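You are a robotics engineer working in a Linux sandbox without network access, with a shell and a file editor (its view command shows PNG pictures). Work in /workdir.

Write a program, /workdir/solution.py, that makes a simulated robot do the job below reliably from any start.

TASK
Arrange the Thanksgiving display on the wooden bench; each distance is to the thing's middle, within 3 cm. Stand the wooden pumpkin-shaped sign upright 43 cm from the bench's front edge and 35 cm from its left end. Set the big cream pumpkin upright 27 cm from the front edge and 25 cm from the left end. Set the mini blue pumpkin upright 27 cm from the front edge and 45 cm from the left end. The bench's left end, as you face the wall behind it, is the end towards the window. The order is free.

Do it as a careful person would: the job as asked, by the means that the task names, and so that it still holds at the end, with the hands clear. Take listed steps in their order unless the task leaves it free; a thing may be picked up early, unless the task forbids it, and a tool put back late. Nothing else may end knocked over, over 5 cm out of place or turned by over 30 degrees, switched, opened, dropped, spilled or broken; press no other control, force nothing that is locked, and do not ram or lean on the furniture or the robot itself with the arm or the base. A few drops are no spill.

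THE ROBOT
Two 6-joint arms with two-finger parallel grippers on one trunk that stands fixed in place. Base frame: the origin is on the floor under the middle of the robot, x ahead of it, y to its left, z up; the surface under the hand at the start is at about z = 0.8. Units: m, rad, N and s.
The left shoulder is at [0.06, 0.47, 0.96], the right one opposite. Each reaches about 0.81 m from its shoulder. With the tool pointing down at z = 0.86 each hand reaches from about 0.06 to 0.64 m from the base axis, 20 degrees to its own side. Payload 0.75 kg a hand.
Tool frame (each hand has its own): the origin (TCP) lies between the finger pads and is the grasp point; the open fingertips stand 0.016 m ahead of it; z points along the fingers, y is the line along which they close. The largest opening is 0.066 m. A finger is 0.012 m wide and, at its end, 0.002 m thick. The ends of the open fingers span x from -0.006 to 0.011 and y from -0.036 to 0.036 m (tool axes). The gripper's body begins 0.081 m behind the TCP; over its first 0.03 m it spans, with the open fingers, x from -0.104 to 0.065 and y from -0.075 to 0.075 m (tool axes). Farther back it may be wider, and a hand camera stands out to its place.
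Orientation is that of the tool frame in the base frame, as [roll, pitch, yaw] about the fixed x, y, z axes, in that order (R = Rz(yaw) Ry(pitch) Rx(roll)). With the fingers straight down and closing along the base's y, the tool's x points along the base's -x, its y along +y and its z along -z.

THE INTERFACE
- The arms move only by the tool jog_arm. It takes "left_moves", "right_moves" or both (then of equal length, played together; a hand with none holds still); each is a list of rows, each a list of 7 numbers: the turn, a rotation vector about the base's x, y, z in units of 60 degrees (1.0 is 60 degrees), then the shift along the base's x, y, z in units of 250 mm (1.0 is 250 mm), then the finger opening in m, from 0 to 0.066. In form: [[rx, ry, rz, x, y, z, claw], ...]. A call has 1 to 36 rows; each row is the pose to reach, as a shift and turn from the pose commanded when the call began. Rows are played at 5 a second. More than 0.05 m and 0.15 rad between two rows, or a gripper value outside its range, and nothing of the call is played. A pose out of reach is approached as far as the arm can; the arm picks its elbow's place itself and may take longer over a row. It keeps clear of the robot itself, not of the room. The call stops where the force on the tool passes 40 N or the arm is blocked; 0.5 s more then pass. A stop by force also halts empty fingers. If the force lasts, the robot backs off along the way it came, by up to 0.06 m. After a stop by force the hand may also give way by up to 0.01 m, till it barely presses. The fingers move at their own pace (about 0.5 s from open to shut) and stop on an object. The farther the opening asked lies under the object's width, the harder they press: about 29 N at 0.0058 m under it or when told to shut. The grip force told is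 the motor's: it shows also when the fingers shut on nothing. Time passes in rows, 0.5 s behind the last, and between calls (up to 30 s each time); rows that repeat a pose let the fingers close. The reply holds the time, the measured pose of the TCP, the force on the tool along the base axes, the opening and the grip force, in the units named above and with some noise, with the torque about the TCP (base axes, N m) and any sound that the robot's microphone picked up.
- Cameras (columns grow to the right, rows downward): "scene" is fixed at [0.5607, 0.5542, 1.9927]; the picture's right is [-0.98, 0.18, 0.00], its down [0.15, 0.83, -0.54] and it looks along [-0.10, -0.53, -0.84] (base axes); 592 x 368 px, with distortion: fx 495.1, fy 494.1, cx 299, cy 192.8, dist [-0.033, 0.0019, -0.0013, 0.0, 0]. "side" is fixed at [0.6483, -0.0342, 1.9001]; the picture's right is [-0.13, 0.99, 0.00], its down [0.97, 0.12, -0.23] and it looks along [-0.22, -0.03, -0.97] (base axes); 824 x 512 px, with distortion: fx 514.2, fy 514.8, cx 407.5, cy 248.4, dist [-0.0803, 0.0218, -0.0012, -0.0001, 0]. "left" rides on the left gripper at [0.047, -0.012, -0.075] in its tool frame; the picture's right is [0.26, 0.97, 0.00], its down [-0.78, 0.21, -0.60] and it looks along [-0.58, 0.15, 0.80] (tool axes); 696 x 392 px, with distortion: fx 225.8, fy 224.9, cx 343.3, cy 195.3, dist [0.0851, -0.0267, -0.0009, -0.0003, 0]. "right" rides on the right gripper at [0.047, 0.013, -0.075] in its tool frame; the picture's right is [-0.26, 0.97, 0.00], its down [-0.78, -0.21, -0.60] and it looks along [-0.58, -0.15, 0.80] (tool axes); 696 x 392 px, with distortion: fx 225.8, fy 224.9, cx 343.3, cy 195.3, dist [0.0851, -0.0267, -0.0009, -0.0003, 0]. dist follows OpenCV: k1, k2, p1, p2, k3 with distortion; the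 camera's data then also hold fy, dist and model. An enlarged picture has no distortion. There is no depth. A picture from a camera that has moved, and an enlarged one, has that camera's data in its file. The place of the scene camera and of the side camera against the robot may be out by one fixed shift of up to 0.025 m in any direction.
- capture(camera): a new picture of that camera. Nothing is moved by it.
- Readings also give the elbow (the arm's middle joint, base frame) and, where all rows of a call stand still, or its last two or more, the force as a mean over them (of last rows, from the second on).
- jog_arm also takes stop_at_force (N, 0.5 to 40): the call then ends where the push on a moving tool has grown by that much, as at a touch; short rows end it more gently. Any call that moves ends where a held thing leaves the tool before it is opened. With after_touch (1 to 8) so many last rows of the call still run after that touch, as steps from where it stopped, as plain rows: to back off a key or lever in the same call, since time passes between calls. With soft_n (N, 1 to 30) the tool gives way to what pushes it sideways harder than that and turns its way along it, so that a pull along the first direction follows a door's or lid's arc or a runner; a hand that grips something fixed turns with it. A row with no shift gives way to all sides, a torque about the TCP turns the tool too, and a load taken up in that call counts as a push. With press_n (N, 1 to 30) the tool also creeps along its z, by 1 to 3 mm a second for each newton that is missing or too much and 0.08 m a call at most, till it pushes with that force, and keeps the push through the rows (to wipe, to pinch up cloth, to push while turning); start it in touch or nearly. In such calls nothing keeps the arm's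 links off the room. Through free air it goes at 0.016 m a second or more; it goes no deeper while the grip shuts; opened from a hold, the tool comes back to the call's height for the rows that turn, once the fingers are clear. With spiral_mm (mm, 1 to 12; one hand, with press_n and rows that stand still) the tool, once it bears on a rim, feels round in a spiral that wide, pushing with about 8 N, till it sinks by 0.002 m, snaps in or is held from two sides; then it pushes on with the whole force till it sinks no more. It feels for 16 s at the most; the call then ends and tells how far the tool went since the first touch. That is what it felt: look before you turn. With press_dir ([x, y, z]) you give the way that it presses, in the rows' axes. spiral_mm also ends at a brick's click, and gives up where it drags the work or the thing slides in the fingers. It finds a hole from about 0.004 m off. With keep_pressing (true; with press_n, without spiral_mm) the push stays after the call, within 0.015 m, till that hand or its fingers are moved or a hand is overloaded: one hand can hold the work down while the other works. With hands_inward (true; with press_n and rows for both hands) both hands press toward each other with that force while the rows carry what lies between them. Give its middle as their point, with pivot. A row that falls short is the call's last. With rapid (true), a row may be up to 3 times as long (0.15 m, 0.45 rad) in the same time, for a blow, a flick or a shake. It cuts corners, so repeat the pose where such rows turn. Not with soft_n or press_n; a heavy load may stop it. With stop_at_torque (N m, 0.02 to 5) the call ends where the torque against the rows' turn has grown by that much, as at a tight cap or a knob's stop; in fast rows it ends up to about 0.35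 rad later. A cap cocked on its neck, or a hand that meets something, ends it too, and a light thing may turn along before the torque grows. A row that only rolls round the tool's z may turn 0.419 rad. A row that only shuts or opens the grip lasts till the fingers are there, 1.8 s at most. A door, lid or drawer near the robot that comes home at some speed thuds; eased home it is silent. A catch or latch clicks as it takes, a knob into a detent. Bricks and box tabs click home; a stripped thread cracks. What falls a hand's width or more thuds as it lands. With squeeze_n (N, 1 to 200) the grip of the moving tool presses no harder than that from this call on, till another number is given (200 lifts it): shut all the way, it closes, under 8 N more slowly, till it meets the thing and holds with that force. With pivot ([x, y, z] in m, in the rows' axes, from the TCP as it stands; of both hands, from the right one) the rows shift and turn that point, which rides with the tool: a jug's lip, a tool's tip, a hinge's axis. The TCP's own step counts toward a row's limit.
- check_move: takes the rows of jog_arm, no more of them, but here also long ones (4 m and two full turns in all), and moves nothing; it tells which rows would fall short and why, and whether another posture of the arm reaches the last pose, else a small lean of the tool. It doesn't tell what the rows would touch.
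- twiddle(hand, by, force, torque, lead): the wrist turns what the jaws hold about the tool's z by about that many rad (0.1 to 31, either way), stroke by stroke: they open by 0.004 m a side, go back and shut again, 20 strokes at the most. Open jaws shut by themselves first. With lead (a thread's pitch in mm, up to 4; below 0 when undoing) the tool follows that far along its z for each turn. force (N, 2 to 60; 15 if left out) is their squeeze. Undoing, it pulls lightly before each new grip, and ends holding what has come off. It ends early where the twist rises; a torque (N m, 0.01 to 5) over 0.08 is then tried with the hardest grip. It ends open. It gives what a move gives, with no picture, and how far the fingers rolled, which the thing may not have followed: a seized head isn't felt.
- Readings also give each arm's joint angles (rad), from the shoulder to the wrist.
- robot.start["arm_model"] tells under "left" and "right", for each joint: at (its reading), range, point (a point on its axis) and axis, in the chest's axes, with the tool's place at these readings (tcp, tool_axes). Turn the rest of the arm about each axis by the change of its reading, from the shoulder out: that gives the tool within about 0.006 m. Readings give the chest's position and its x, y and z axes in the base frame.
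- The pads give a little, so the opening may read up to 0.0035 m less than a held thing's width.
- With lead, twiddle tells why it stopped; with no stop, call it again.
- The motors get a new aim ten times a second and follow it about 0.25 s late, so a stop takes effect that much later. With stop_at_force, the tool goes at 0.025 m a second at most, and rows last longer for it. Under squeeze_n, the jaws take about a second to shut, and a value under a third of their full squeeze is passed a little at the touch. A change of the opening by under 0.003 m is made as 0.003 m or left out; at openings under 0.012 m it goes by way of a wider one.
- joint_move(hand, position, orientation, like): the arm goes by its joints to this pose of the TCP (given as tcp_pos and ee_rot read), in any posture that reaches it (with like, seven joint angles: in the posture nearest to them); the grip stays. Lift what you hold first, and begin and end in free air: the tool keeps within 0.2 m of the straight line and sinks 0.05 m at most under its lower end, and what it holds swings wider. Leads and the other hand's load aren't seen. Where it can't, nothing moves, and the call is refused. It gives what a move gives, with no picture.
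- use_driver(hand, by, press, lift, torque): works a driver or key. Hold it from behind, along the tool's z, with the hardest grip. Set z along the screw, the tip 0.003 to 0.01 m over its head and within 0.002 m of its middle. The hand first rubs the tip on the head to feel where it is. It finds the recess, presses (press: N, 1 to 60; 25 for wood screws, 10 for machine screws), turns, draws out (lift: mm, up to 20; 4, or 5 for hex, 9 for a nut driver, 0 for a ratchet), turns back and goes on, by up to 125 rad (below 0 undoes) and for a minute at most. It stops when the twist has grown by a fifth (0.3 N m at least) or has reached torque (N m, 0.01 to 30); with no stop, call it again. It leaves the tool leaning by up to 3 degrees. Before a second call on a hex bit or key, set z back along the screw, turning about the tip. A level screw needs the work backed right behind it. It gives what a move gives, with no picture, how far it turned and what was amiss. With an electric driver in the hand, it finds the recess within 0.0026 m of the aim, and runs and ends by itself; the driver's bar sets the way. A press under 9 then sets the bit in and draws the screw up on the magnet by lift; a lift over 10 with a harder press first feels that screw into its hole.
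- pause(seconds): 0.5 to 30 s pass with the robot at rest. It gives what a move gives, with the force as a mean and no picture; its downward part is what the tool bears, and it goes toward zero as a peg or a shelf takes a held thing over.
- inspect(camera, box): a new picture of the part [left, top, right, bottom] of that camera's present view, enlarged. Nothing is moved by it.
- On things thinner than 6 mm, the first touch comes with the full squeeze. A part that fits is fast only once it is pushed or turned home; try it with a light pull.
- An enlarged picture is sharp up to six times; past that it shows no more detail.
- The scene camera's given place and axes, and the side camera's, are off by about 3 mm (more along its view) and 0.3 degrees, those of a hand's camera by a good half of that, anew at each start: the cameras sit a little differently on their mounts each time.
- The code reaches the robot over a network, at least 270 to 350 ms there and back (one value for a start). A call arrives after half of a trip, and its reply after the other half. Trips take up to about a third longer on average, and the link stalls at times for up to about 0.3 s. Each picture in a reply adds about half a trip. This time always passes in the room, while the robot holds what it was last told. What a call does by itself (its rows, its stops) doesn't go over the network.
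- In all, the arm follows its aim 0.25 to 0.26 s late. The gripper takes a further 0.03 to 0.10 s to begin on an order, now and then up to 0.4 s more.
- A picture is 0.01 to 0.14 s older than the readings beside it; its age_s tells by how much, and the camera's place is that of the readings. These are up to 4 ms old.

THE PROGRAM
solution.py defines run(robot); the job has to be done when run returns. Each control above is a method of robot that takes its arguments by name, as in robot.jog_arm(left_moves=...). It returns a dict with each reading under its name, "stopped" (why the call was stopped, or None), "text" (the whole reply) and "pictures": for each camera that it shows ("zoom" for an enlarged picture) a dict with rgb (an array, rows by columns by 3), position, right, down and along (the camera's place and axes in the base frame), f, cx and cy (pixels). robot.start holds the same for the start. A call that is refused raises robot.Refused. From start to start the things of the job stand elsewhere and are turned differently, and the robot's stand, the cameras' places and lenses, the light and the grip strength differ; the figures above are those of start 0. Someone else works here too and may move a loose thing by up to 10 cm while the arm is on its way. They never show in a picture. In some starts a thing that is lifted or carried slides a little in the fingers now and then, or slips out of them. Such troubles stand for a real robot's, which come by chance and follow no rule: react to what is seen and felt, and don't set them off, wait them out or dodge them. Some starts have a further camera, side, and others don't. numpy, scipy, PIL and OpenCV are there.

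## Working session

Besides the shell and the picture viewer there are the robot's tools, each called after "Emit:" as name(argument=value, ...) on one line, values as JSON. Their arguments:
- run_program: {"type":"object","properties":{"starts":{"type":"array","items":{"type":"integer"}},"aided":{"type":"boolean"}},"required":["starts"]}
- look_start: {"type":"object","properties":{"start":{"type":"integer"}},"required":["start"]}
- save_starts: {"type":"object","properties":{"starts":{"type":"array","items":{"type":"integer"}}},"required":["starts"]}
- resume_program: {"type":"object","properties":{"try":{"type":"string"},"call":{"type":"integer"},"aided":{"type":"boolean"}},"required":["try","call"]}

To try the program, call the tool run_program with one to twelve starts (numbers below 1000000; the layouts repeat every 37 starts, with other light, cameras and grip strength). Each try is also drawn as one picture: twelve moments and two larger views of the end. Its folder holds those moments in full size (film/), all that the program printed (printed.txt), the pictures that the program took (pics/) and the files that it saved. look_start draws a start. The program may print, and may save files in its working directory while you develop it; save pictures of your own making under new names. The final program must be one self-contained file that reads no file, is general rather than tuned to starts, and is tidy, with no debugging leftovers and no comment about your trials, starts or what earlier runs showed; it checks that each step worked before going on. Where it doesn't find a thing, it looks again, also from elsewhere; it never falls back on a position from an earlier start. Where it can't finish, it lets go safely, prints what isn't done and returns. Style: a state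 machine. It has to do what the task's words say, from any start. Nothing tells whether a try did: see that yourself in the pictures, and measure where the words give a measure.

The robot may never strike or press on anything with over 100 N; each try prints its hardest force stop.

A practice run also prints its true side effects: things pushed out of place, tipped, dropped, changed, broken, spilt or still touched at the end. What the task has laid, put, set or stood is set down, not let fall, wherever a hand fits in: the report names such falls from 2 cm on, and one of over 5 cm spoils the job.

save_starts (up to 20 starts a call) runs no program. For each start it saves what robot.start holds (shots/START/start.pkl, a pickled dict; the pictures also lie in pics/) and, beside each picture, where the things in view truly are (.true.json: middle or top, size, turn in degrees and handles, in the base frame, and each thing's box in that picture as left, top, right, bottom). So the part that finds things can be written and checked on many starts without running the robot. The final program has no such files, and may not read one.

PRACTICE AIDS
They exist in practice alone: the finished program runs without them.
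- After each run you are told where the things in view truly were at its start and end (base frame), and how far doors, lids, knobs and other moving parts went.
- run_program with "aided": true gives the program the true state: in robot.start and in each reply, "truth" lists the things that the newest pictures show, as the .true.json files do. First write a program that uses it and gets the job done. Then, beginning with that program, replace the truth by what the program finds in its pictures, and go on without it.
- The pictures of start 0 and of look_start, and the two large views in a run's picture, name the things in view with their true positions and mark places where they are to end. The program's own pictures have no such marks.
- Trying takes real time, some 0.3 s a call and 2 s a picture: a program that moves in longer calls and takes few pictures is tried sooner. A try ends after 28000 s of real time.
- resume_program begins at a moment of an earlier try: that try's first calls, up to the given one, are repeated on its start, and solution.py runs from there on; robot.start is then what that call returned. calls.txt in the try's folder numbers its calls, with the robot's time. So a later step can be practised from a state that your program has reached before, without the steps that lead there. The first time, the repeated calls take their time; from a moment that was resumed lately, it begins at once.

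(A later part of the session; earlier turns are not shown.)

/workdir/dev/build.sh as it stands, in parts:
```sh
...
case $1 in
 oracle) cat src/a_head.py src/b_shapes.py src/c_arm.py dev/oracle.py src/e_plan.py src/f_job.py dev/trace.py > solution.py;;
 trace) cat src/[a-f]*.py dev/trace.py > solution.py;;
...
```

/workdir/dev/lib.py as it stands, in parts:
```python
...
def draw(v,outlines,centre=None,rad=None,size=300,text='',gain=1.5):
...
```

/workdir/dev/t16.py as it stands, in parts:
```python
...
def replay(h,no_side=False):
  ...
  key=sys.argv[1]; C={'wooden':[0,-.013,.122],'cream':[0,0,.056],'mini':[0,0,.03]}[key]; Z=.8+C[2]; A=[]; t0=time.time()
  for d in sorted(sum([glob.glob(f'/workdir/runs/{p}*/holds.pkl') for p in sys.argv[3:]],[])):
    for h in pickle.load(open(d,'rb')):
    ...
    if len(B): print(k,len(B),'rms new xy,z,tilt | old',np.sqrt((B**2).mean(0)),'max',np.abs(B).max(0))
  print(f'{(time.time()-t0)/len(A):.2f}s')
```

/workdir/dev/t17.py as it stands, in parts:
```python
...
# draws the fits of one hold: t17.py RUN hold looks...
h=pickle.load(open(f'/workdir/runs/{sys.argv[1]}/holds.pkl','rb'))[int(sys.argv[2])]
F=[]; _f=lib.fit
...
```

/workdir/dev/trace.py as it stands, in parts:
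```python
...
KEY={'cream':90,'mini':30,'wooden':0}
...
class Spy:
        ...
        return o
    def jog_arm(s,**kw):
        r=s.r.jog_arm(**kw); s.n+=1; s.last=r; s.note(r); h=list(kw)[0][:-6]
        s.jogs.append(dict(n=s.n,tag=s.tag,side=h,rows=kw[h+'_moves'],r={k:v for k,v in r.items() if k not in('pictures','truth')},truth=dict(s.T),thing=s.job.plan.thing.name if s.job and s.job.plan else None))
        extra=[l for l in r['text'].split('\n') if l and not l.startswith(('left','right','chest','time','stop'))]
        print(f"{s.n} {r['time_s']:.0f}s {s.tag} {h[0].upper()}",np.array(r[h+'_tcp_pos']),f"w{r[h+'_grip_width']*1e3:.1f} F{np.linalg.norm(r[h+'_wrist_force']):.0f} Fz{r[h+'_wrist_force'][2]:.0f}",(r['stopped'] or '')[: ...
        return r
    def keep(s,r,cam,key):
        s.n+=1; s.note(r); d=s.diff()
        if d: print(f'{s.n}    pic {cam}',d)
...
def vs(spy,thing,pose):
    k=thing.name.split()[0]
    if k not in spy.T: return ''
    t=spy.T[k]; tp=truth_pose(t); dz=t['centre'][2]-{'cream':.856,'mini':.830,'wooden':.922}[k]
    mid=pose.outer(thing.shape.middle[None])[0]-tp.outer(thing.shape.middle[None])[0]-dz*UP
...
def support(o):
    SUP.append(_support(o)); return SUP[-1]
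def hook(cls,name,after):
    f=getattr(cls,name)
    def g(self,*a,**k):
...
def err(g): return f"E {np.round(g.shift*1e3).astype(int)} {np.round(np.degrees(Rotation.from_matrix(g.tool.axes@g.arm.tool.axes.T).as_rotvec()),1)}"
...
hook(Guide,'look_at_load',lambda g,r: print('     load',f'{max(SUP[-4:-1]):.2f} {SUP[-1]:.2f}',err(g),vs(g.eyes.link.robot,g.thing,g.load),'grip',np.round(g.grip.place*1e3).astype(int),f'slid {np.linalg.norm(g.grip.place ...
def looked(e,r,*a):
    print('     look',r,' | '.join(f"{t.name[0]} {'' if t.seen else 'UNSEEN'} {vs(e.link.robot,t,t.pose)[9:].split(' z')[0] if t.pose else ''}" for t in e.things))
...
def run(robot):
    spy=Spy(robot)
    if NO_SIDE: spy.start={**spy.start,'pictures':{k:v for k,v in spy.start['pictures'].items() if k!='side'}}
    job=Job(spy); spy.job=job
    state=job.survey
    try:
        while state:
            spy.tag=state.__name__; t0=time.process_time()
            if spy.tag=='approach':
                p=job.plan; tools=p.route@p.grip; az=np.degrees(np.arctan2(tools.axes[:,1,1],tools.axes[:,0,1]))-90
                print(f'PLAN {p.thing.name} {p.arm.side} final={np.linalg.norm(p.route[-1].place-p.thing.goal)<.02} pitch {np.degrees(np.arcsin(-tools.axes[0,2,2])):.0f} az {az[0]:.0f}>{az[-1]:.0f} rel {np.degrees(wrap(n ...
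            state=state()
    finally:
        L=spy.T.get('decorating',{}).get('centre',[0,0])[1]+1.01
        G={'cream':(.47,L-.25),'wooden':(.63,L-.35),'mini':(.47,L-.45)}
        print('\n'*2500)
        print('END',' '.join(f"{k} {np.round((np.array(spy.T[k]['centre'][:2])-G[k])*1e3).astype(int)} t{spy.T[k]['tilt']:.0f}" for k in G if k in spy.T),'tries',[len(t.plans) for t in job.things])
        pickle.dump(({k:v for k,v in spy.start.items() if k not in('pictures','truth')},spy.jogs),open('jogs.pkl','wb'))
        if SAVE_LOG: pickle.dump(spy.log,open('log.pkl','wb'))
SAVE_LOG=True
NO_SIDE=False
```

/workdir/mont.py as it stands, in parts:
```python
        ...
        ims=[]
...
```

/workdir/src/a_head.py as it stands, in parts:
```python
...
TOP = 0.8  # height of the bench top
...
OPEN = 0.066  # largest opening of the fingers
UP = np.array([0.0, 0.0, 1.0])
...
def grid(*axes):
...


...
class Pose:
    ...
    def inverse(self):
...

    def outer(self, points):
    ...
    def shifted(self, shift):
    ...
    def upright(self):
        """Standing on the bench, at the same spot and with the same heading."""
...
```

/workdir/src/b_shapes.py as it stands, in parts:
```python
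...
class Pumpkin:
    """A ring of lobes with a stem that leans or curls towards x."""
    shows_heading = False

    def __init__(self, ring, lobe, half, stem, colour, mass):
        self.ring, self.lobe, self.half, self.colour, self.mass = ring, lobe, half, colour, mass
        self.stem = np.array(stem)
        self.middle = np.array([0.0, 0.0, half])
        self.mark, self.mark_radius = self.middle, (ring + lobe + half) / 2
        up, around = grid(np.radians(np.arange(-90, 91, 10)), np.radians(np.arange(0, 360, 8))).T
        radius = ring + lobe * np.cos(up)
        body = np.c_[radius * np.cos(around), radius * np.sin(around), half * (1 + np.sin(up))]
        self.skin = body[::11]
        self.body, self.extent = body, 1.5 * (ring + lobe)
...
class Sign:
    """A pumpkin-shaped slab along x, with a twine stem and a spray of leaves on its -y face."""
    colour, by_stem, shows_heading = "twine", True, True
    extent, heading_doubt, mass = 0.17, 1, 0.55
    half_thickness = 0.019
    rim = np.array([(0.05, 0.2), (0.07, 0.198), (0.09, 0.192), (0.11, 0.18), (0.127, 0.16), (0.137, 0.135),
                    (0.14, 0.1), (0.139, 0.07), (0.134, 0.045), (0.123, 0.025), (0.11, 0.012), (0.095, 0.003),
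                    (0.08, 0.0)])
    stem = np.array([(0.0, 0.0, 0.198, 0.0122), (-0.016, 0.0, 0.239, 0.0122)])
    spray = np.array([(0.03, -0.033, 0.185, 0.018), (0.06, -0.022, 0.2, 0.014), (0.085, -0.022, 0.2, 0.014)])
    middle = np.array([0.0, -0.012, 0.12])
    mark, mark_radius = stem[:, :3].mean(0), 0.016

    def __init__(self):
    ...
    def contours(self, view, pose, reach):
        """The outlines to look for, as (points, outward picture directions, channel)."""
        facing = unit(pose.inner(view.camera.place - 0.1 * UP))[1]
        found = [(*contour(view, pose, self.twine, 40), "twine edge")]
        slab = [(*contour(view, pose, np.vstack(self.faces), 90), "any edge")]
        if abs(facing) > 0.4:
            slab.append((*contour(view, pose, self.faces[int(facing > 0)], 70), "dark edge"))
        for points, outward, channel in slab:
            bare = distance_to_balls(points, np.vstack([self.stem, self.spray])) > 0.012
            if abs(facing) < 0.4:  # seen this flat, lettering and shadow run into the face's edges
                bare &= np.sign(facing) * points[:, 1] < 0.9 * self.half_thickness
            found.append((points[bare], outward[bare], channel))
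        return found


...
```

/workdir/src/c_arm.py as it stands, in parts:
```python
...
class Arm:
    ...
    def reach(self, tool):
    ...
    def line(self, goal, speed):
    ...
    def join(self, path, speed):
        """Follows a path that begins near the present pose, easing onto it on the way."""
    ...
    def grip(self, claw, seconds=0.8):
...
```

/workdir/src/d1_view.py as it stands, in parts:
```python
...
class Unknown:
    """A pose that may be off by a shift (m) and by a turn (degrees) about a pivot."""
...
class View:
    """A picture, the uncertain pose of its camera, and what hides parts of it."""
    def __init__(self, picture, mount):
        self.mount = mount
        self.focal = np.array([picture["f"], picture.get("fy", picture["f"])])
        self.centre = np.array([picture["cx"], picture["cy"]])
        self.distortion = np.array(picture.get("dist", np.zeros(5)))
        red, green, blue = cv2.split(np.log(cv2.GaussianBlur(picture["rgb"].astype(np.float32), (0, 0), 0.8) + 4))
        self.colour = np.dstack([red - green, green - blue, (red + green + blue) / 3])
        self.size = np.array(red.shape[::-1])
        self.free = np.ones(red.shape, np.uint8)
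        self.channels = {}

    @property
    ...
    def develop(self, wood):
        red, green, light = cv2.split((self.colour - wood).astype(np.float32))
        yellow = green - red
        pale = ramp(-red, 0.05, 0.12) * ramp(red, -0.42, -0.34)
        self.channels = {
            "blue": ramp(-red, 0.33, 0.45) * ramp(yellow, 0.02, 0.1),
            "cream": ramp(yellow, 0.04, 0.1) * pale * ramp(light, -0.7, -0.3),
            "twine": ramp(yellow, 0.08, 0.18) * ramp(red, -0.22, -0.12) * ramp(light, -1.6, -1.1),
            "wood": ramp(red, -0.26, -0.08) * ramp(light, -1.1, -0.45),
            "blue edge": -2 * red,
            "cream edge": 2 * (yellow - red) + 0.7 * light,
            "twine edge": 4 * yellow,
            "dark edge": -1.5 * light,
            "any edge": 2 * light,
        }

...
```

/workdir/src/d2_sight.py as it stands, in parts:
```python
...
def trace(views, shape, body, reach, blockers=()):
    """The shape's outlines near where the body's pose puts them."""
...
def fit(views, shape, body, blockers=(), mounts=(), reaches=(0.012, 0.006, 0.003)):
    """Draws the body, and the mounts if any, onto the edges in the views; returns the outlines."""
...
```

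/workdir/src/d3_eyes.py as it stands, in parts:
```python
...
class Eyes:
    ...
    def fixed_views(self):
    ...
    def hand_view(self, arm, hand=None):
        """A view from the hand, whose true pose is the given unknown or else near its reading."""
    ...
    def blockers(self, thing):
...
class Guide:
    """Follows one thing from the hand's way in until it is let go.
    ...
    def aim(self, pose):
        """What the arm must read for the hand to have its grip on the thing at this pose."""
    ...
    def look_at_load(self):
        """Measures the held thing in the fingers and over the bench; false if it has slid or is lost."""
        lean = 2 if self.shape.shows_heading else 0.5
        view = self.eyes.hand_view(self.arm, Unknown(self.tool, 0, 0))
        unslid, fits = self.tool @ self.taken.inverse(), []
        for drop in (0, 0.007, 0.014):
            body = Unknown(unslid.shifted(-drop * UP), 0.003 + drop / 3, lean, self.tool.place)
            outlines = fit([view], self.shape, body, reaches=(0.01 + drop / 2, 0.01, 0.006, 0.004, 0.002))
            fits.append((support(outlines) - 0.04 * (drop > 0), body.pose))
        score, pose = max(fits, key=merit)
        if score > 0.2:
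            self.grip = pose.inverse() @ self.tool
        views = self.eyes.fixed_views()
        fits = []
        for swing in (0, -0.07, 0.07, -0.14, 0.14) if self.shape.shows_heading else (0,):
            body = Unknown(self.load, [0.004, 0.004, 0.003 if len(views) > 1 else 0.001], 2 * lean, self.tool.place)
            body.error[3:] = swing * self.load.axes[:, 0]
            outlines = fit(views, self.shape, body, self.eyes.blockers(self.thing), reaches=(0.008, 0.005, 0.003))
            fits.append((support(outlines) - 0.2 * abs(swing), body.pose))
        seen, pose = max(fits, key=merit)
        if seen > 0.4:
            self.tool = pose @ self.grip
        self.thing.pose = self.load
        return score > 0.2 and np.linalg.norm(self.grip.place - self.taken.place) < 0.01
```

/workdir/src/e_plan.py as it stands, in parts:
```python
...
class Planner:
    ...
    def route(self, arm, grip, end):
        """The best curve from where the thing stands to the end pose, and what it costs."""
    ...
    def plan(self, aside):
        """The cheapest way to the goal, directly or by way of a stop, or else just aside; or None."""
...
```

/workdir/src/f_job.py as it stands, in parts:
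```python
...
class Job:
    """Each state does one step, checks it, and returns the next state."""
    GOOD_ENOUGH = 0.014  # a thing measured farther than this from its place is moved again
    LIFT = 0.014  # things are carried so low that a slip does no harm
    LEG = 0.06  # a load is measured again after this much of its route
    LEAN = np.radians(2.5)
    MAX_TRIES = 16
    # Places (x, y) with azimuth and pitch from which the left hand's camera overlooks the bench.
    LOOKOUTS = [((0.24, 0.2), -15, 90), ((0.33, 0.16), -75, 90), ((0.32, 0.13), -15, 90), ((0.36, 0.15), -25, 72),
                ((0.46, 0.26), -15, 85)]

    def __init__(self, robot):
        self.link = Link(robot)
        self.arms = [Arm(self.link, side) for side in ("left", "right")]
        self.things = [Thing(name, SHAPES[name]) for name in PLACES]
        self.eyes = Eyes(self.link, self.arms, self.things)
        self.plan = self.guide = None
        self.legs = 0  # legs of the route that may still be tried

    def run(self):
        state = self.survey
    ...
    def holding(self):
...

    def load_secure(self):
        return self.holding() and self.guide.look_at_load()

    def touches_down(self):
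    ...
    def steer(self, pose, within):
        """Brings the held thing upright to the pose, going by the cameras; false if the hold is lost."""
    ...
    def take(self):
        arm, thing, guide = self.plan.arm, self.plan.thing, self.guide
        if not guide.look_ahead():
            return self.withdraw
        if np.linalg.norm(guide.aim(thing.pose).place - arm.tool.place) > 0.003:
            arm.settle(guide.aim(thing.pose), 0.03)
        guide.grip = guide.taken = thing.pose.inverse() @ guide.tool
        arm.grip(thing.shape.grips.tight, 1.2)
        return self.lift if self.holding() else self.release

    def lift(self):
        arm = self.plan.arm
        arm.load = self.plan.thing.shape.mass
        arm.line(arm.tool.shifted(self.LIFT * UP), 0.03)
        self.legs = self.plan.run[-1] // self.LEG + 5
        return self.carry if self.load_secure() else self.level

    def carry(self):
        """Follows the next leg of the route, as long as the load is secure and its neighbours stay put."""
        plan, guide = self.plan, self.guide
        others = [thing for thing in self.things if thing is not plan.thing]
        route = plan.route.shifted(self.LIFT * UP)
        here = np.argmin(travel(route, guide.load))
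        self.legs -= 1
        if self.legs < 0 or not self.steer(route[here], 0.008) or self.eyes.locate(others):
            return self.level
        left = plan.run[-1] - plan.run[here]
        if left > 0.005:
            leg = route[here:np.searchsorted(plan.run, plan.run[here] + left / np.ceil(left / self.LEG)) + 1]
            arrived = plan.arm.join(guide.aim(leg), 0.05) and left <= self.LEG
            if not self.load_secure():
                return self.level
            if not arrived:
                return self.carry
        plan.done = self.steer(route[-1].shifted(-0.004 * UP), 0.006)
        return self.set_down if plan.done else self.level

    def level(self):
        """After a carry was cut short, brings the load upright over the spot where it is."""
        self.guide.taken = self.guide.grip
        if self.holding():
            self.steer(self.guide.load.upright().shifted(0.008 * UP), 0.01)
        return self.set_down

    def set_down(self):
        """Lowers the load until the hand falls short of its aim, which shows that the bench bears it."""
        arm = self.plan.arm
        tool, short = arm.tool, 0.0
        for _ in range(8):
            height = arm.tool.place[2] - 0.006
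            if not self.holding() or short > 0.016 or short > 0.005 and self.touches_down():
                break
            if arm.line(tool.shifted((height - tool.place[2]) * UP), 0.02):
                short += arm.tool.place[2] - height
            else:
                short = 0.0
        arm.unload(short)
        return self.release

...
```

View /workdir/pics/z.png

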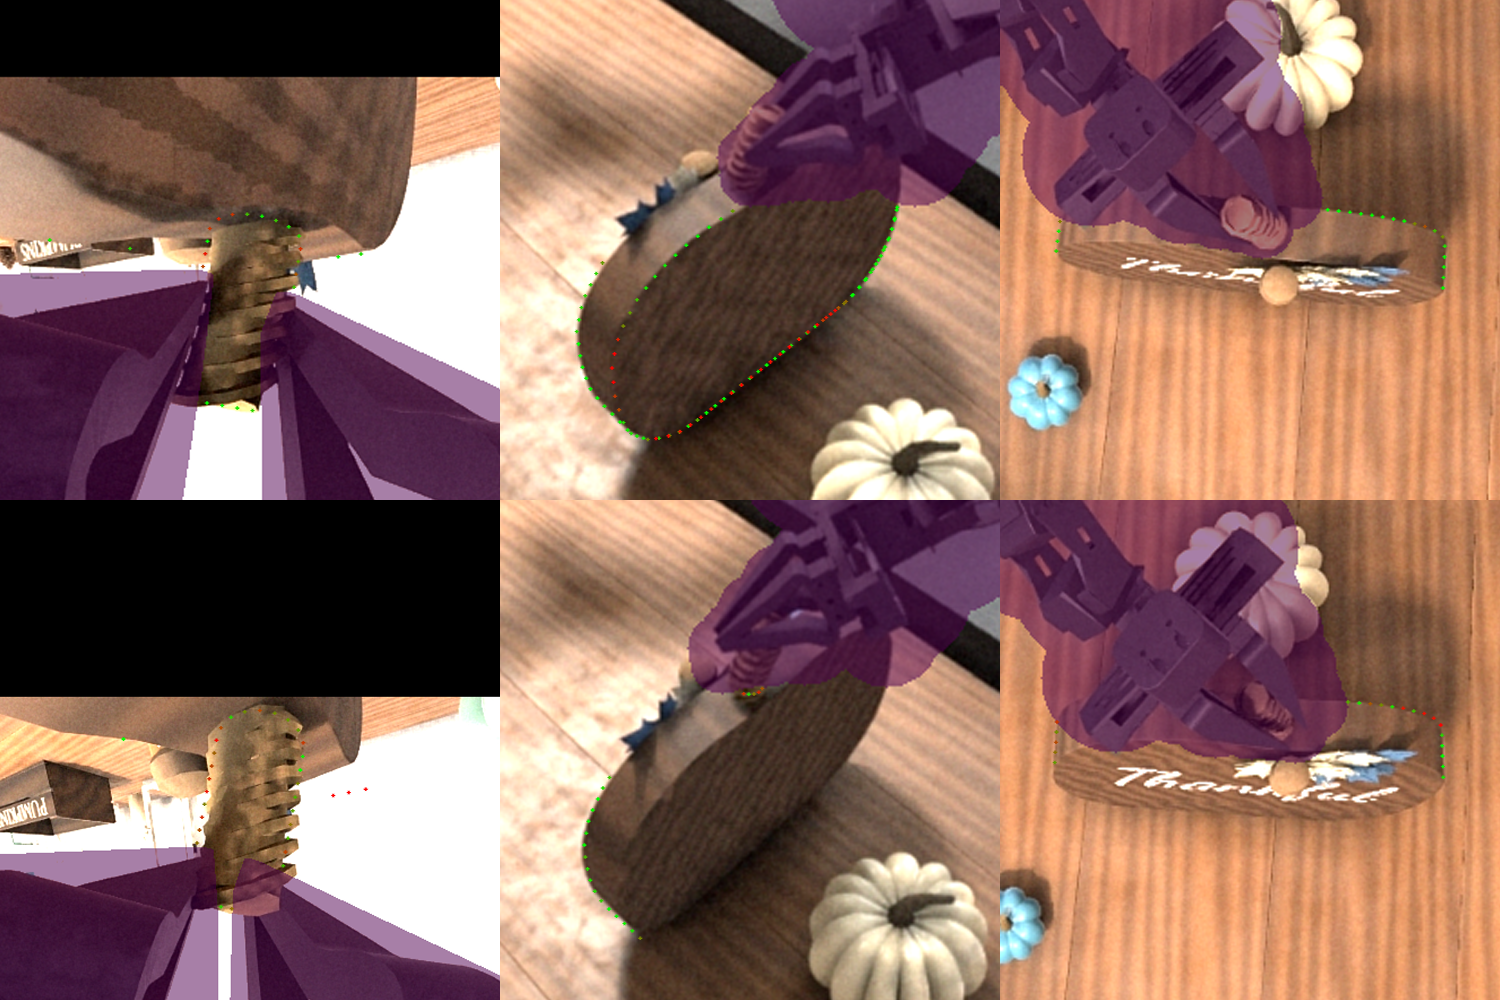

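```bash
cd /workdir; cp keep/src_024/d3_eyes.py src/d3_eyes.py; (timeout 280 python3 dev/holds.py 024_start3101 024_start3102 024_start3103 &  timeout 280 python3 dev/holds.py 024_start3104 024_start3108 024_start3111; wait) | cut -c1-60; cd dev; echo base; python3 t16.py wooden q 02
python3 - <<'E'
def sub(f,a,b):
    s=open(f).read(); assert s.count(a)==1,(f,a,s.count(a)); open(f,'w').write(s.replace(a,b))
sub('/workdir/src/b_shapes.py','''            if abs(facing) < 0.4:  # seen''','''            if abs(facing) < min(0.4, 0.08 + 15 * reach):  # seen''')
E
python3 t16.py wooden v 02
```

```text
/workdir/runs/024_start3104 full 224 [('c', 5), ('w', 7), ('
/workdir/runs/024_start3101 full 214 [('c', 5), ('w', 7), ('
/workdir/runs/024_start3102 full 234 [('c', 7), ('w', 6), ('
/workdir/runs/024_start3108 full 246 [('c', 8), ('w', 9), ('
/workdir/runs/024_start3103 full 243 [('c', 5), ('w', 6), ('
/workdir/runs/024_start3111 full 217 [('c', 8), ('w', 13), (
base
1 107 rms new xy,z,tilt | old [3.66 1.79 1.04 3.66 1.79 1.04] max [12.79  4.81  2.88 12.79  4.81  2.88]
2 180 rms new xy,z,tilt | old [1.77 1.78 0.8  1.77 1.78 0.8 ] max [4.6  5.79 4.71 4.6  5.79 4.71]
0.08s
022_start3010 r  0(0)/1 0(0)/1 0(0)/1 1(1)/0 2(2)/3 0(0)/1 2(2)/3 0(0)/1 1(1)/1
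022_start3010 l  3(3)/2 4(1)/3 2(1)/1 2(0)/1 1(1)/1 1(1)/1 2(0)/2 2(1)/1
022_start3019 r  1(1)/1 0(0)/1 0(0)/1 0(0)/1 0(0)/0 0(0)/1 1(1)/1
022_start3019 l  3(2)/2 1(0)/1 2(1)/1 2(2)/0 2(1)/2 1(0)/1 2(0)/1
023_start3004 r  1(1)/1 1(0)/1 1(0)/1 0(1)/1 0(0)/1 0(1)/2 1(1)/2 1(1)/2 1(0)/2 2(1)/2 2(1)/3
023_start3007 r  1(1)/1 1(1)/1 1(1)/1 0(0)/0 0(0)/0
023_start3007 l  3(3)/5 2(1)/3 2(1)/3 2(0)/3 3(3)/3 1(1)/1 1(1)/1 0(1)/0 1(1)/0
023_start3010 r  1(1)/1 0(0)/2 0(0)/1 1(0)/2 0(0)/1 0(0)/1 0(0)/1
023_start3010 l  3(3)/3 4(3)/3 1(1)/2 1(0)/2 2(0)/2 1(1)/2 1(0)/1 1(0)/2 0(3)/1
023_start3013 r  1(1)/2 1(1)/1 1(0)/0 0(0)/1 1(1)/1 1(1)/0
023_start3013 l  4(4)/5 0(1)/2 0(0)/1 0(1)/2 1(1)/1 0(0)/2 1(1)/1
023_start3016 r  1(1)/1 1(1)/1 0(0)/0 0(0)/1 1(1)/1 1(1)/0
023_start3019 r  1(1)/0 0(0)/1 0(0)/0 0(0)/1 0(0)/0 0(0)/0 1(1)/1
023_start3019 l  3(2)/2 5(2)/4 4(2)/3 2(1)/2 2(0)/2 1(1)/2 3(1)/2 2(0)/1 2(1)/1
024_start3100 r  1(1)/1 0(0)/1 1(1)/1 0(1)/0 0(0)/0
024_start3100 l  2(1)/1 2(2)/7 7(4)/7!
024_start3101 r  1(0)/1 1(0)/1 1(1)/1 1(0)/1 0(0)/1 0(0)/1 1(1)/1
024_start3101 l  2(2)/2 1(1)/0 0(0)/1 0(0)/1 1(1)/0
024_start3102 r  1(0)/0 1(0)/0 1(1)/1 2(0)/1 2(0)/1 0(1)/1
024_start3102 l  2(2)/2 1(1)/0 2(1)/0 1(1)/1 0(0)/1 0(0)/1 0(0)/0 1(1)/0
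024_start3103 r  1(2)/1 1(1)/0 1(0)/1 1(0)/1 1(0)/1 2(1)/1
024_start3103 l  1(1)/1 1(1)/1 0(0)/0 2(1)/1 1(0)/0 1(1)/1
024_start3104 r  2(2)/1 1(1)/0 0(0)/1 0(0)/1 1(0)/1 1(0)/1 1(1)/1
024_start3104 l  6(5)/5 1(1)/2 0(0)/2 1(1)/2 1(1)/1 1(1)/1 1(0)/1
024_start3105 r  2(2)/3 1(1)/2 1(0)/1 1(0)/1 0(0)/1 0(0)/1 0(0)/1 1(1)/1
024_start3105 l  4(3)/4 2(2)/1 0(1)/0 0(0)/0 1(0)/0 1(0)/0 1(1)/1 1(0)/1 1(1)/1 2(2)/0
024_start3106 r  1(1)/1 1(1)/1 0(1)/1 1(1)/2 1(0)/2 2(1)/2 1(1)/2 2(2)/2 1(1)/2 1(1)/1 1(1)/2 3(3)/2 0(2)/1 1(0)/1 1(1)/1 1(1)/1 1(0)/0 1(1)/0
024_start3106 l  5(5)/5 3(3)/4 5(5)/4 3(3)/3 1(1)/0 1(1)/0! 1(1)/1 1(1)/1
024_start3107 r  1(0)/1 1(0)/1 0(0)/0 4(3)/4 0(1)/1 0(0)/1 1(0)/1 2(1)/2
024_start3107 l  2(2)/1 1(0)/1 1(1)/1 1(0)/1 1(1)/0 1(0)/0
024_start3108 r  1(1)/1 0(0)/0 1(0)/1 1(0)/1 1(0)/1 1(0)/2 1(1)/2 1(1)/1 1(1)/0
024_start3108 l  2(2)/2 1(1)/1 1(1)/1 2(1)/0 0(1)/1 1(0)/0 2(1)/0
024_start3109 r  1(2)/1 0(0)/0 1(1)/1 1(0)/1 1(1)/2 0(1)/2 1(0)/1 1(1)/0
024_start3109 l  2(1)/2 1(0)/1 1(0)/1 1(1)/2 1(0)/1 2(1)/1
024_start3110 r  2(2)/3 1(1)/1 0(0)/1 0(0)/1 0(0)/1 0(0)/2 1(1)/1 1(0)/2 1(1)/2
024_start3110 l  2(2)/1 0(1)/2 1(1)/2 1(1)/1 2(2)/2 1(0)/1 1(1)/1 1(1)/1 2(1)/1 2(2)/1
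024_start3111 r  1(1)/1 0(0)/0 1(1)/1 0(1)/1 1(2)/2 1(1)/1 1(1)/1 2(2)/1 1(1)/1 2(2)/2 1(1)/1 1(1)/1 1(0)/1
1 107 rms new xy,z,tilt | old [4.08 1.69 0.81 3.66 1.79 1.04] max [12.4   4.45  2.02 12.79  4.81  2.88]
2 180 rms new xy,z,tilt | old [2.52 2.24 0.82 1.77 1.78 0.8 ] max [22.87 18.43  5.28  4.6   5.79  4.71]
0.08s
```

```bash
cd /workdir; python3 - <<'E'
def sub(f,a,b):
    s=open(f).read(); assert s.count(a)==1,(f,a,s.count(a)); open(f,'w').write(s.replace(a,b))
f='src/d3_eyes.py'
sub(f,'''        self.thing.pose = self.load
        return score > 0.2 and np.linalg.norm(self.grip.place - self.taken.place) < 0.01
''','''        self.thing.pose = self.load
        return score > 0.2 and np.linalg.norm(self.grip.place - self.taken.place) < 0.01

    def find_load(self):
        """Searches widely, with all cameras at once, for a load that has slid and may lean on the bench."""
        hand = Unknown(self.tool, 0.003, 1)
        views = [self.eyes.hand_view(self.arm, hand), *self.eyes.fixed_views()]
        unslid, fits = self.tool @ self.taken.inverse(), []
        swings = [-0.1, 0, 0.1] if self.shape.shows_heading else [0]
        for drop, deeper, swing in grid([0, 0.016], [-0.012, 0, 0.016], swings):
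            body = Unknown(unslid, 0.012, 5 if self.shape.shows_heading else 1, self.tool.place)
            body.error[:] = np.r_[-drop * UP - deeper * self.tool.axes[:, 2] * [1, 1, 0], swing * unslid.axes[:, 0]]
            hand.error[:] = 0
            outlines = fit(views, self.shape, body, self.eyes.blockers(self.thing), [hand],
                           reaches=(0.015, 0.01, 0.006, 0.004, 0.003))
            fits.append((support(outlines) - 0.002 * (body.surprise + hand.surprise), hand.pose, body.pose))
        score, tool, pose = max(fits, key=merit)
        if score > 0.3:
            self.tool, self.grip = tool, pose.inverse() @ tool
        self.thing.pose, self.taken = self.load, self.grip
''')
f='src/f_job.py'
sub(f,'''    def load_secure(self):
        return self.holding() and self.guide.look_at_load()
''','''    def load_secure(self):
        return abs(self.plan.arm.opening - self.opening) < 0.0025 and self.guide.look_at_load()
''')
sub(f,'''        arm.grip(thing.shape.grips.tight, 1.2)
''','''        arm.grip(thing.shape.grips.tight, 1.2)
        self.opening = arm.opening
''')
sub(f,'''        self.legs = 0  # legs of the route that may still be tried
''','''        self.legs = 0  # legs of the route that may still be tried
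        self.opening = OPEN  # of the fingers, as they took hold
''')
sub(f,'''        """After a carry was cut short, brings the load upright over the spot where it is."""
        self.guide.taken = self.guide.grip
        if self.holding():
            self.steer(self.guide.load.upright().shifted(0.008 * UP), 0.01)
        return self.set_down
''','''        """After a carry was cut short, brings the load upright over its foot, or it would topple when let go."""
        for _ in range(5):
            if not self.holding():
                return self.release
            self.guide.find_load()
            load = self.guide.load
            if load.tilt < self.LEAN:
                break
            height = np.clip(load.outer(self.guide.shape.skin)[:, 2].min() - TOP, 0.002, self.LIFT)
            self.plan.arm.line(self.guide.aim(load.upright().shifted(height * UP)), 0.03)
        return self.set_down
''')
sub(f,'''        tool, short = arm.tool, 0.0
        for _ in range(8):
            height = arm.tool.place[2] - 0.006
            if not self.holding() or short > 0.016 or short > 0.005 and self.touches_down():
''','''        tool, short = arm.tool, 0.0
        most = 0.1 * arm.reach(tool) ** 2  # the arm gives this much when it presses with some 15 N
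        for _ in range(12):
            height = arm.tool.place[2] - 0.006
            if not self.holding() or short > most or short > 0.005 and self.touches_down():
''')
sub(f,'''    LEG = 0.06  # a load is measured again after this much of its route
''','')
sub(f,"self.plan.run[-1] // self.LEG + 5","self.plan.run[-1] // self.plan.thing.shape.leg + 6")
sub(f,'''        left = plan.run[-1] - plan.run[here]
        if left > 0.005:
            leg = route[here:np.searchsorted(plan.run, plan.run[here] + left / np.ceil(left / self.LEG)) + 1]
            arrived = plan.arm.join(guide.aim(leg), 0.05) and left <= self.LEG
''','''        left = plan.run[-1] - plan.run[here]
        if left > 0.005:
            legs = np.ceil(left / guide.shape.leg)
            leg = route[here:np.searchsorted(plan.run, plan.run[here] + left / legs) + 1]
            arrived = plan.arm.join(guide.aim(leg), 0.05) and legs == 1
''')
f='src/b_shapes.py'
sub(f,'''    shows_heading = False

''','''    shows_heading = False
    leg = 0.06  # it is measured again each time that it has been carried this far

''')
sub(f,'''    half_thickness = 0.019
''','''    leg = 0.035  # if it slides onto the bench, it is not dragged far enough to topple
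    half_thickness = 0.019
''')
f='dev/trace.py'
sub(f,'''    def jog_arm(s,**kw):
        r=s.r.jog_arm(**kw)''','''    def jog_arm(s,**kw):
        p=s.job and s.job.plan
        if INJECT and s.tag=='carry' and p.thing.name in INJECT and not hasattr(p,'hit') and sum(hasattr(q,'hit') for q in p.thing.plans)<4:
            k=list(kw)[0]; rows=np.array(kw[k]); rng=np.random.default_rng(s.n+int(1e4*s.start['left_tcp_pos'][0]))
            if np.linalg.norm(rows[-1,3:5])*.25>.015 and rng.random()<.7:
                p.hit=1; a=rng.integers(0,max(1,len(rows)//2-1)); m=rng.integers(1,4); c=p.arm.opening+rng.uniform(.0005,.004)
                rows[a:a+m,6]=c; kw={k:rows.tolist()}; print(f'INJECT rows {a}+{m} of {len(rows)} claw {c*1e3:.1f} move',np.round(rows[-1,3:6]*250))
        r=s.r.jog_arm(**kw)''')
sub(f,"def looked(","""hook(Guide,'find_load',lambda g,r: print('     find',f'{max(SUP[-18:]):.2f}',err(g),vs(g.eyes.link.robot,g.thing,g.load),'lean',np.round(np.degrees(g.load.axes[2,:2]),1),'grip',np.round(g.grip.place*1e3).astype(int)))
def looked(""")
sub(f,"SAVE_LOG=True","SAVE_LOG=True\nINJECT=('wooden sign',)")
sub(f,"print('\\n'*2500)","print(' '*2500)")
E
cat >> dev/t16.py <<'E'
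E
cat > dev/t18.py <<'E'
from t16 import *
# find_load on every look of the holds (from the state before it): t18.py KEY PREFIX...
import copy,t16
key=sys.argv[1]; C={'wooden':[0,-.013,.122],'cream':[0,0,.056],'mini':[0,0,.03]}[key]; A=[]; t0=time.time()
old=Guide.look_at_load
def both(g):
    c=copy.copy(g); c.thing=g.thing; p=g.thing.pose; c.find_load(); g.found=c.load; g.thing.pose=p; return old(g)
Guide.look_at_load=both
for d in sorted(sum([glob.glob(f'/workdir/runs/{p}*/holds.pkl') for p in sys.argv[2:]],[])):
    for h in pickle.load(open(d,'rb')):
        if not h['name'].startswith(key): continue
        first=None; line=''
        for g,ok,t,o,n in replay(h):
            e=[(p.outer(np.array([C]))[0]-t['centre'])*1e3 for p in(g.found,g.load)]
            if first is None: first=e[1]*[1,1,0]
            A.append([len(h['mounts'])]+[v for p,x in zip((g.found,g.load),e) for v in(np.linalg.norm((x-first)[:2]),x[2],np.degrees(p.tilt)-t['tilt'])])
            line+=f" {np.degrees(g.found.tilt):.0f}({np.degrees(g.load.tilt):.0f})/{t['tilt']}{'' if ok else '!'}"
        print(d.split('/')[-2],h['side'][0],line,flush=True)
A=np.array(A); np.set_printoptions(precision=2)
for k in (1,2):
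    B=A[A[:,0]==k,1:]
    if len(B): print(k,len(B),'rms find xy,z,tilt | look',np.sqrt((B**2).mean(0)),'max',np.abs(B).max(0))
print(f'{(time.time()-t0)/len(A):.2f}s')
E
cd dev; (python3 t18.py wooden 024_start310 > /tmp/a & python3 t18.py wooden 023 022 > /tmp/b; wait); cat /tmp/a /tmp/b
```

```text
024_start3100 r  1(1)/1 1(0)/1 1(1)/1 0(0)/0 0(0)/0
024_start3100 l  3(2)/1 7(2)/7 7(7)/7!
024_start3101 r  1(1)/1 1(1)/1 1(1)/1 1(1)/1 0(0)/1 0(0)/1 1(1)/1
024_start3101 l  2(2)/2 1(1)/0 0(0)/1 1(0)/1 1(1)/0
024_start3102 r  1(1)/0 1(1)/0 1(1)/1 2(2)/1 1(2)/1 0(0)/1
024_start3102 l  3(2)/2 2(1)/0 2(2)/0 1(1)/1 0(0)/1 0(0)/1 0(0)/0 1(1)/0
024_start3103 r  2(1)/1 1(1)/0 1(1)/1 2(1)/1 2(1)/1 2(2)/1
024_start3103 l  1(1)/1 2(1)/1 0(0)/0 2(2)/1 1(1)/0 1(1)/1
024_start3104 r  2(2)/1 1(1)/0 0(0)/1 0(0)/1 1(1)/1 1(1)/1 1(1)/1
024_start3104 l  7(6)/5 3(1)/2 1(0)/2 1(1)/2 1(1)/1 1(1)/1 1(1)/1
024_start3105 r  3(2)/3 1(1)/2 1(1)/1 0(1)/1 0(0)/1 0(0)/1 0(0)/1 1(1)/1
024_start3105 l  5(4)/4 2(2)/1 1(0)/0 1(0)/0 1(1)/0 2(1)/0 1(1)/1 1(1)/1 2(1)/1 2(2)/0
024_start3106 r  1(1)/1 1(1)/1 1(0)/1 3(1)/2 0(1)/2 1(2)/2 0(1)/2 1(2)/2 2(1)/2 0(1)/1 1(1)/2 3(3)/2 2(0)/1 1(1)/1 1(1)/1 1(1)/1 1(1)/0 4(1)/0
024_start3106 l  5(5)/5 5(3)/4 5(5)/4 4(3)/3 2(1)/0 1(1)/0! 1(1)/1 2(1)/1
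024_start3107 r  1(1)/1 1(1)/1 0(0)/0 4(4)/4 1(0)/1 1(0)/1 1(1)/1 2(2)/2
024_start3107 l  2(2)/1 1(1)/1 1(1)/1 1(1)/1 1(1)/0 2(1)/0
024_start3108 r  1(1)/1 0(0)/0 1(1)/1 1(1)/1 0(1)/1 1(1)/2 1(1)/2 1(1)/1 1(1)/0
024_start3108 l  2(2)/2 1(1)/1 2(1)/1 2(2)/0 1(0)/1 2(1)/0 2(2)/0
024_start3109 r  2(1)/1 0(0)/0 2(1)/1 2(1)/1 1(1)/2 0(0)/2 1(1)/1 2(1)/0
024_start3109 l  3(2)/2 2(1)/1 1(1)/1 2(1)/2 1(1)/1 2(2)/1
2 148 rms find xy,z,tilt | look [1.54 1.8  0.89 2.62 2.33 0.84] max [ 4.14  5.62  3.68 22.6  18.43  5.28]
1.00s
022_start3010 r  1(0)/1 0(0)/1 0(0)/1 1(1)/0 3(2)/3 0(0)/1 3(2)/3 0(0)/1 2(1)/1
022_start3010 l  3(3)/2 4(4)/3 2(2)/1 2(2)/1 2(1)/1 2(1)/1 3(2)/2 2(2)/1
022_start3019 r  1(1)/1 0(0)/1 0(0)/1 0(0)/1 0(0)/0 0(0)/1 0(1)/1
022_start3019 l  3(3)/2 2(1)/1 2(2)/1 2(2)/0 2(2)/2 2(1)/1 2(2)/1
023_start3004 r  2(1)/1 2(1)/1 1(1)/1 1(0)/1 0(0)/1 0(0)/2 1(1)/2 1(1)/2 1(1)/2 1(2)/2 2(2)/3
023_start3007 r  1(1)/1 13(1)/1 1(1)/1 15(0)/0 1(0)/0
023_start3007 l  4(3)/5 4(2)/3 3(2)/3 15(2)/3 3(3)/3 2(1)/1 12(1)/1 0(0)/0 1(1)/0
023_start3010 r  1(1)/1 1(0)/2 0(0)/1 0(1)/2 0(0)/1 0(0)/1 0(0)/1
023_start3010 l  4(3)/3 3(4)/3 2(1)/2 2(1)/2 3(2)/2 2(1)/2 2(1)/1 2(1)/2 1(0)/1
023_start3013 r  2(1)/2 0(1)/1 1(1)/0 0(0)/1 2(1)/1 2(1)/0
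023_start3013 l  4(4)/5 1(0)/2 1(0)/1 1(0)/2 1(1)/1 1(0)/2 1(1)/1
023_start3016 r  1(1)/1 0(1)/1 0(0)/0 1(0)/1 1(1)/1 1(1)/0
023_start3019 r  1(1)/0 0(0)/1 0(0)/0 0(0)/1 0(0)/0 1(0)/0 1(1)/1
023_start3019 l  3(3)/2 6(5)/4 6(4)/3 5(2)/2 3(2)/2 2(1)/2 4(3)/2 5(2)/1 5(2)/1
1 107 rms find xy,z,tilt | look [5.18 2.01 2.65 3.02 1.69 0.81] max [26.05  4.7  14.52 12.19  4.45  2.02]
0.68s
```

```bash
cd /workdir/dev; cat > t19.py <<'E'
from t16 import *
import lib,copy
# draws find_load's best fits: t19.py RUN hold looks...
h=pickle.load(open(f'/workdir/runs/{sys.argv[1]}/holds.pkl','rb'))[int(sys.argv[2])]
F=[]; _f=lib.fit
def fit2(views,shape,body,*a,**k):
    r=_f(views,shape,body,*a,**k)
    if ON: F.append((views,r,support(r),body.surprise,views[0].mount.error.copy(),views[0].mount.surprise))
    return r
lib.fit=fit2; ON=False
_V=View.__init__
def vi(s,p,m): _V(s,p,m); s.rgb=p['rgb']
View.__init__=vi
old=Guide.look_at_load
def both(g):
    global ON
    c=copy.copy(g); p=g.thing.pose; ON=True; c.find_load(); ON=False; g.thing.pose=p; return old(g)
Guide.look_at_load=both
rows=[]
for i,(g,ok,t,o_,n) in enumerate(replay(h)):
    if str(i) in sys.argv[3:]:
        F.sort(key=lambda f:-f[2]); print(i,t); row=[]; shown=[]
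        for vs,o,s,su,he,hs in F:
            p=o[0].body.pose
            if any(np.abs(p.axes-q.axes).max()<.05 for q in shown) or len(shown)>1: continue
            shown.append(p); print(f'  {s:.2f} sur {su:.1f} {hs:.1f} n',[len(x.points) for x in o],np.degrees(p.axes[2,:2]),(p.outer(np.array([[0,-.013,.122]]))[0]-t['centre'])*1e3)
            vs[0].mount.error[:]=he
            for k,v in enumerate(vs): row.append(draw(v,o,g.load.outer(np.array([[0,0,.12 if k else .2]]))[0],.18 if k else .07,size=300,gain=2))
        rows.append(np.hstack(row+[row[0]*0]*(6-len(row))))
    F.clear()
cv2.imwrite('/workdir/pics/z.png',np.vstack(rows))
E
python3 t19.py 023_start3007 1 1 3; cp ../pics/z.png /tmp/z1.png; python3 t19.py 023_start3007 2 3 6; python3 -c "
import cv2,numpy as np
cv2.imwrite('/workdir/pics/z.png',np.vstack([cv2.imread('/tmp/z1.png'),cv2.imread('/workdir/pics/z.png')])[:,:1200])"
```

```text
1 {'name': 'wooden pumpkin sign', 'centre': [0.529, -0.147, 0.932], 'size': [0.28, 0.066, 0.244], 'yaw': 0.0, 'tilt': 1, 'foot_top_z': [0.808, 1.056]}
  0.57 sur 7.8 0.8 n [18, 15, 0, 43] [ 7.  10.9] [12.8 10.1  3.3]
  0.55 sur 7.5 4.2 n [24, 22, 0, 39] [-0.7 11.8] [ 6.9 15.2 -5.7]
3 {'name': 'wooden pumpkin sign', 'centre': [0.451, -0.056, 0.934], 'size': [0.28, 0.066, 0.244], 'yaw': 0.0, 'tilt': 0, 'foot_top_z': [0.811, 1.057]}
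  0.61 sur 9.3 0.1 n [25, 15, 0, 40] [-1.1 14.3] [-1.6 12.2  0.4]
  0.55 sur 0.1 0.1 n [18, 12, 0, 43, 30] [0.1 0.1] [-1.9 -8.2  0.5]
3 {'name': 'wooden pumpkin sign', 'centre': [0.535, -0.027, 0.937], 'size': [0.28, 0.066, 0.244], 'yaw': 3.0, 'tilt': 3, 'foot_top_z': [0.808, 1.066]}
  0.50 sur 10.6 0.1 n [20, 8, 0, 70] [-6.7 13.4] [-11.8  16.2  -4.4]
  0.45 sur 2.0 1.0 n [19, 14, 0, 73, 59] [-1.8 -1.5] [-1.8 -7.4 -2.1]
6 {'name': 'wooden pumpkin sign', 'centre': [0.607, 0.003, 0.938], 'size': [0.28, 0.066, 0.244], 'yaw': 8.0, 'tilt': 1, 'foot_top_z': [0.814, 1.061]}
  0.50 sur 5.5 0.1 n [18, 9, 0, 70] [-2.2 11.9] [-13.4  10.1  -2.2]
  0.48 sur 2.1 0.4 n [19, 14, 0, 71, 57] [-0.9  0.5] [-5.5 -8.5 -0. ]
```

View /workdir/pics/z.png

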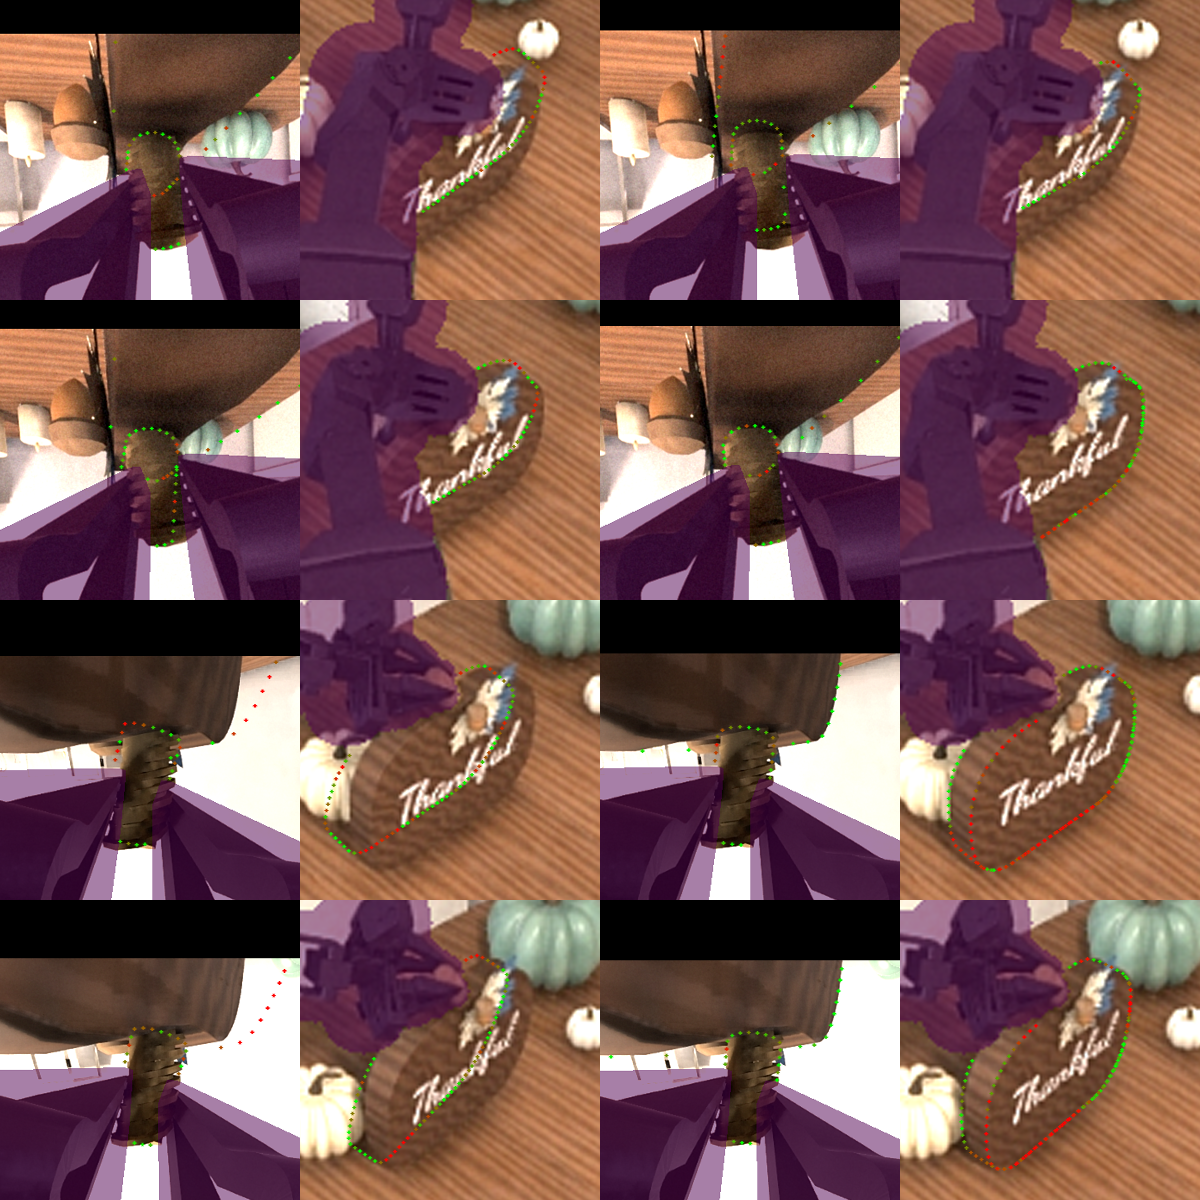

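```bash
cd /workdir; python3 - <<'E'
def sub(f,a,b):
    s=open(f).read(); assert s.count(a)==1,(f,a,s.count(a)); open(f,'w').write(s.replace(a,b))
f='src/d1_view.py'
sub(f,'''        self.channels = {
            "blue"''','''        stroke = cv2.getStructuringElement(cv2.MORPH_ELLIPSE, (int(self.focal[0] / 80) | 1,) * 2)
        plain = cv2.morphologyEx(light, cv2.MORPH_OPEN, stroke)  # without the sign's white lettering
        self.channels = {
            "blue"''')
sub(f,'''            "dark edge": -1.5 * light,
            "any edge": 2 * light,''','''            "dark edge": -1.5 * plain,
            "any edge": 2 * plain,''')
sub('src/d3_eyes.py',"0.002 * (body.surprise + hand.surprise)","0.005 * (body.surprise + hand.surprise)")
E
cd dev; (python3 t18.py wooden 024_start310 > /tmp/a & python3 t18.py wooden 023 022 > /tmp/b; wait); grep -e 3100 -e rms /tmp/a; cat /tmp/b; cat t15.py
```

```text
024_start3100 r  1(1)/1 0(0)/1 1(1)/1 0(0)/0 0(0)/0
024_start3100 l  2(1)/1 7(2)/7 7(7)/7!
2 148 rms find xy,z,tilt | look [1.6  1.89 0.82 2.68 2.33 0.84] max [ 4.06  6.75  2.21 22.56 17.14  5.12]
022_start3010 r  1(1)/1 1(1)/1 0(0)/1 1(1)/0 3(2)/3 0(0)/1 3(2)/3 0(0)/1 4(1)/1
022_start3010 l  3(3)/2 4(4)/3 2(2)/1 2(2)/1 3(1)/1 2(2)/1 3(2)/2 2(1)/1
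022_start3019 r  1(1)/1 1(0)/1 0(0)/1 0(0)/1 0(1)/0 0(1)/1 1(1)/1
022_start3019 l  3(3)/2 2(1)/1 2(2)/1 2(2)/0 2(2)/2 2(2)/1 3(2)/1
023_start3004 r  2(1)/1 1(1)/1 1(0)/1 1(1)/1 0(0)/1 1(1)/2 1(1)/2 1(1)/2 1(2)/2 1(2)/2 2(2)/3
023_start3007 r  1(1)/1 13(1)/1 1(1)/1 1(0)/0 1(0)/0
023_start3007 l  4(3)/5 4(2)/3 3(2)/3 2(2)/3 3(2)/3 1(2)/1 1(3)/1 1(0)/0 1(1)/0
023_start3010 r  1(1)/1 1(1)/2 0(0)/1 1(1)/2 0(0)/1 1(1)/1 1(1)/1
023_start3010 l  4(4)/3 3(4)/3 2(1)/2 2(1)/2 3(2)/2 2(1)/2 2(1)/1 2(1)/2 2(1)/1
023_start3013 r  2(1)/2 1(1)/1 1(1)/0 0(0)/1 2(1)/1 2(1)/0
023_start3013 l  5(4)/5 1(1)/2 1(0)/1 2(0)/2 1(1)/1 1(0)/2 1(1)/1
023_start3016 r  1(1)/1 0(1)/1 0(0)/0 1(0)/1 1(1)/1 1(1)/0
023_start3019 r  1(1)/0 0(0)/1 1(0)/0 0(0)/1 0(0)/0 0(0)/0 1(1)/1
023_start3019 l  3(3)/2 6(5)/4 5(3)/3 2(2)/2 2(2)/2 3(1)/2 3(3)/2 4(1)/1 3(2)/1
1 107 rms find xy,z,tilt | look [3.71 2.21 1.52 2.84 1.74 0.8 ] max [23.22  7.04 12.38 11.87  4.43  2.27]
0.72s
from lib import *
# sight() with no prior on single scene views:  t15.py part
S=pickle.load(open('/workdir/dev/set.pkl','rb'))[int(sys.argv[1])::2]; t0=time.time(); sc={k:[] for k in KEY}
for e in S:
    v=mkview(e['pic'],e['cam'],e['last'],e['wood'])
    for k in (sys.argv[2].split(',') if len(sys.argv)>2 else KEY):
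        P=truth_pose(e['truth'][k]); th=Thing(NAME[k],SHAPES[NAME[k]])
        bl=[(SHAPES[NAME[o]].distance,truth_pose(e['truth'][o])) for o in KEY if o!=k]
        ref=fit([v],th.shape,Unknown.standing(P,.1,30*th.shape.shows_heading),bl,reaches=(.02,.012,.006,.003)); ol=sight([v],th,bl)
        r=support(ref); 
        if not ol:
            if r>.3: print(e['run'],e['n'],k,f'MISSED ref {r:.2f}')
            continue
        b=ol[0].body.pose; d=np.linalg.norm(b.place-(ref[0].body.pose.place if r>.3 else P.place)); dy=np.degrees(wrap(2*(b.yaw-P.yaw))/2)*(k=='wooden')
        if d>(.01 if r>.3 else .035) or abs(dy)>8: print(e['run'],e['n'],k,f'WRONG {support(ol):.2f} ref {r:.2f} d {d*1e3:.0f} yaw {dy:.0f}')
        else: sc[k].append(support(ol))
print({k:(len(v),np.round(np.percentile(v,[0,5,25,50])*100)) for k,v in sc.items() if v},len(S),f'{time.time()-t0:.0f}s')
```

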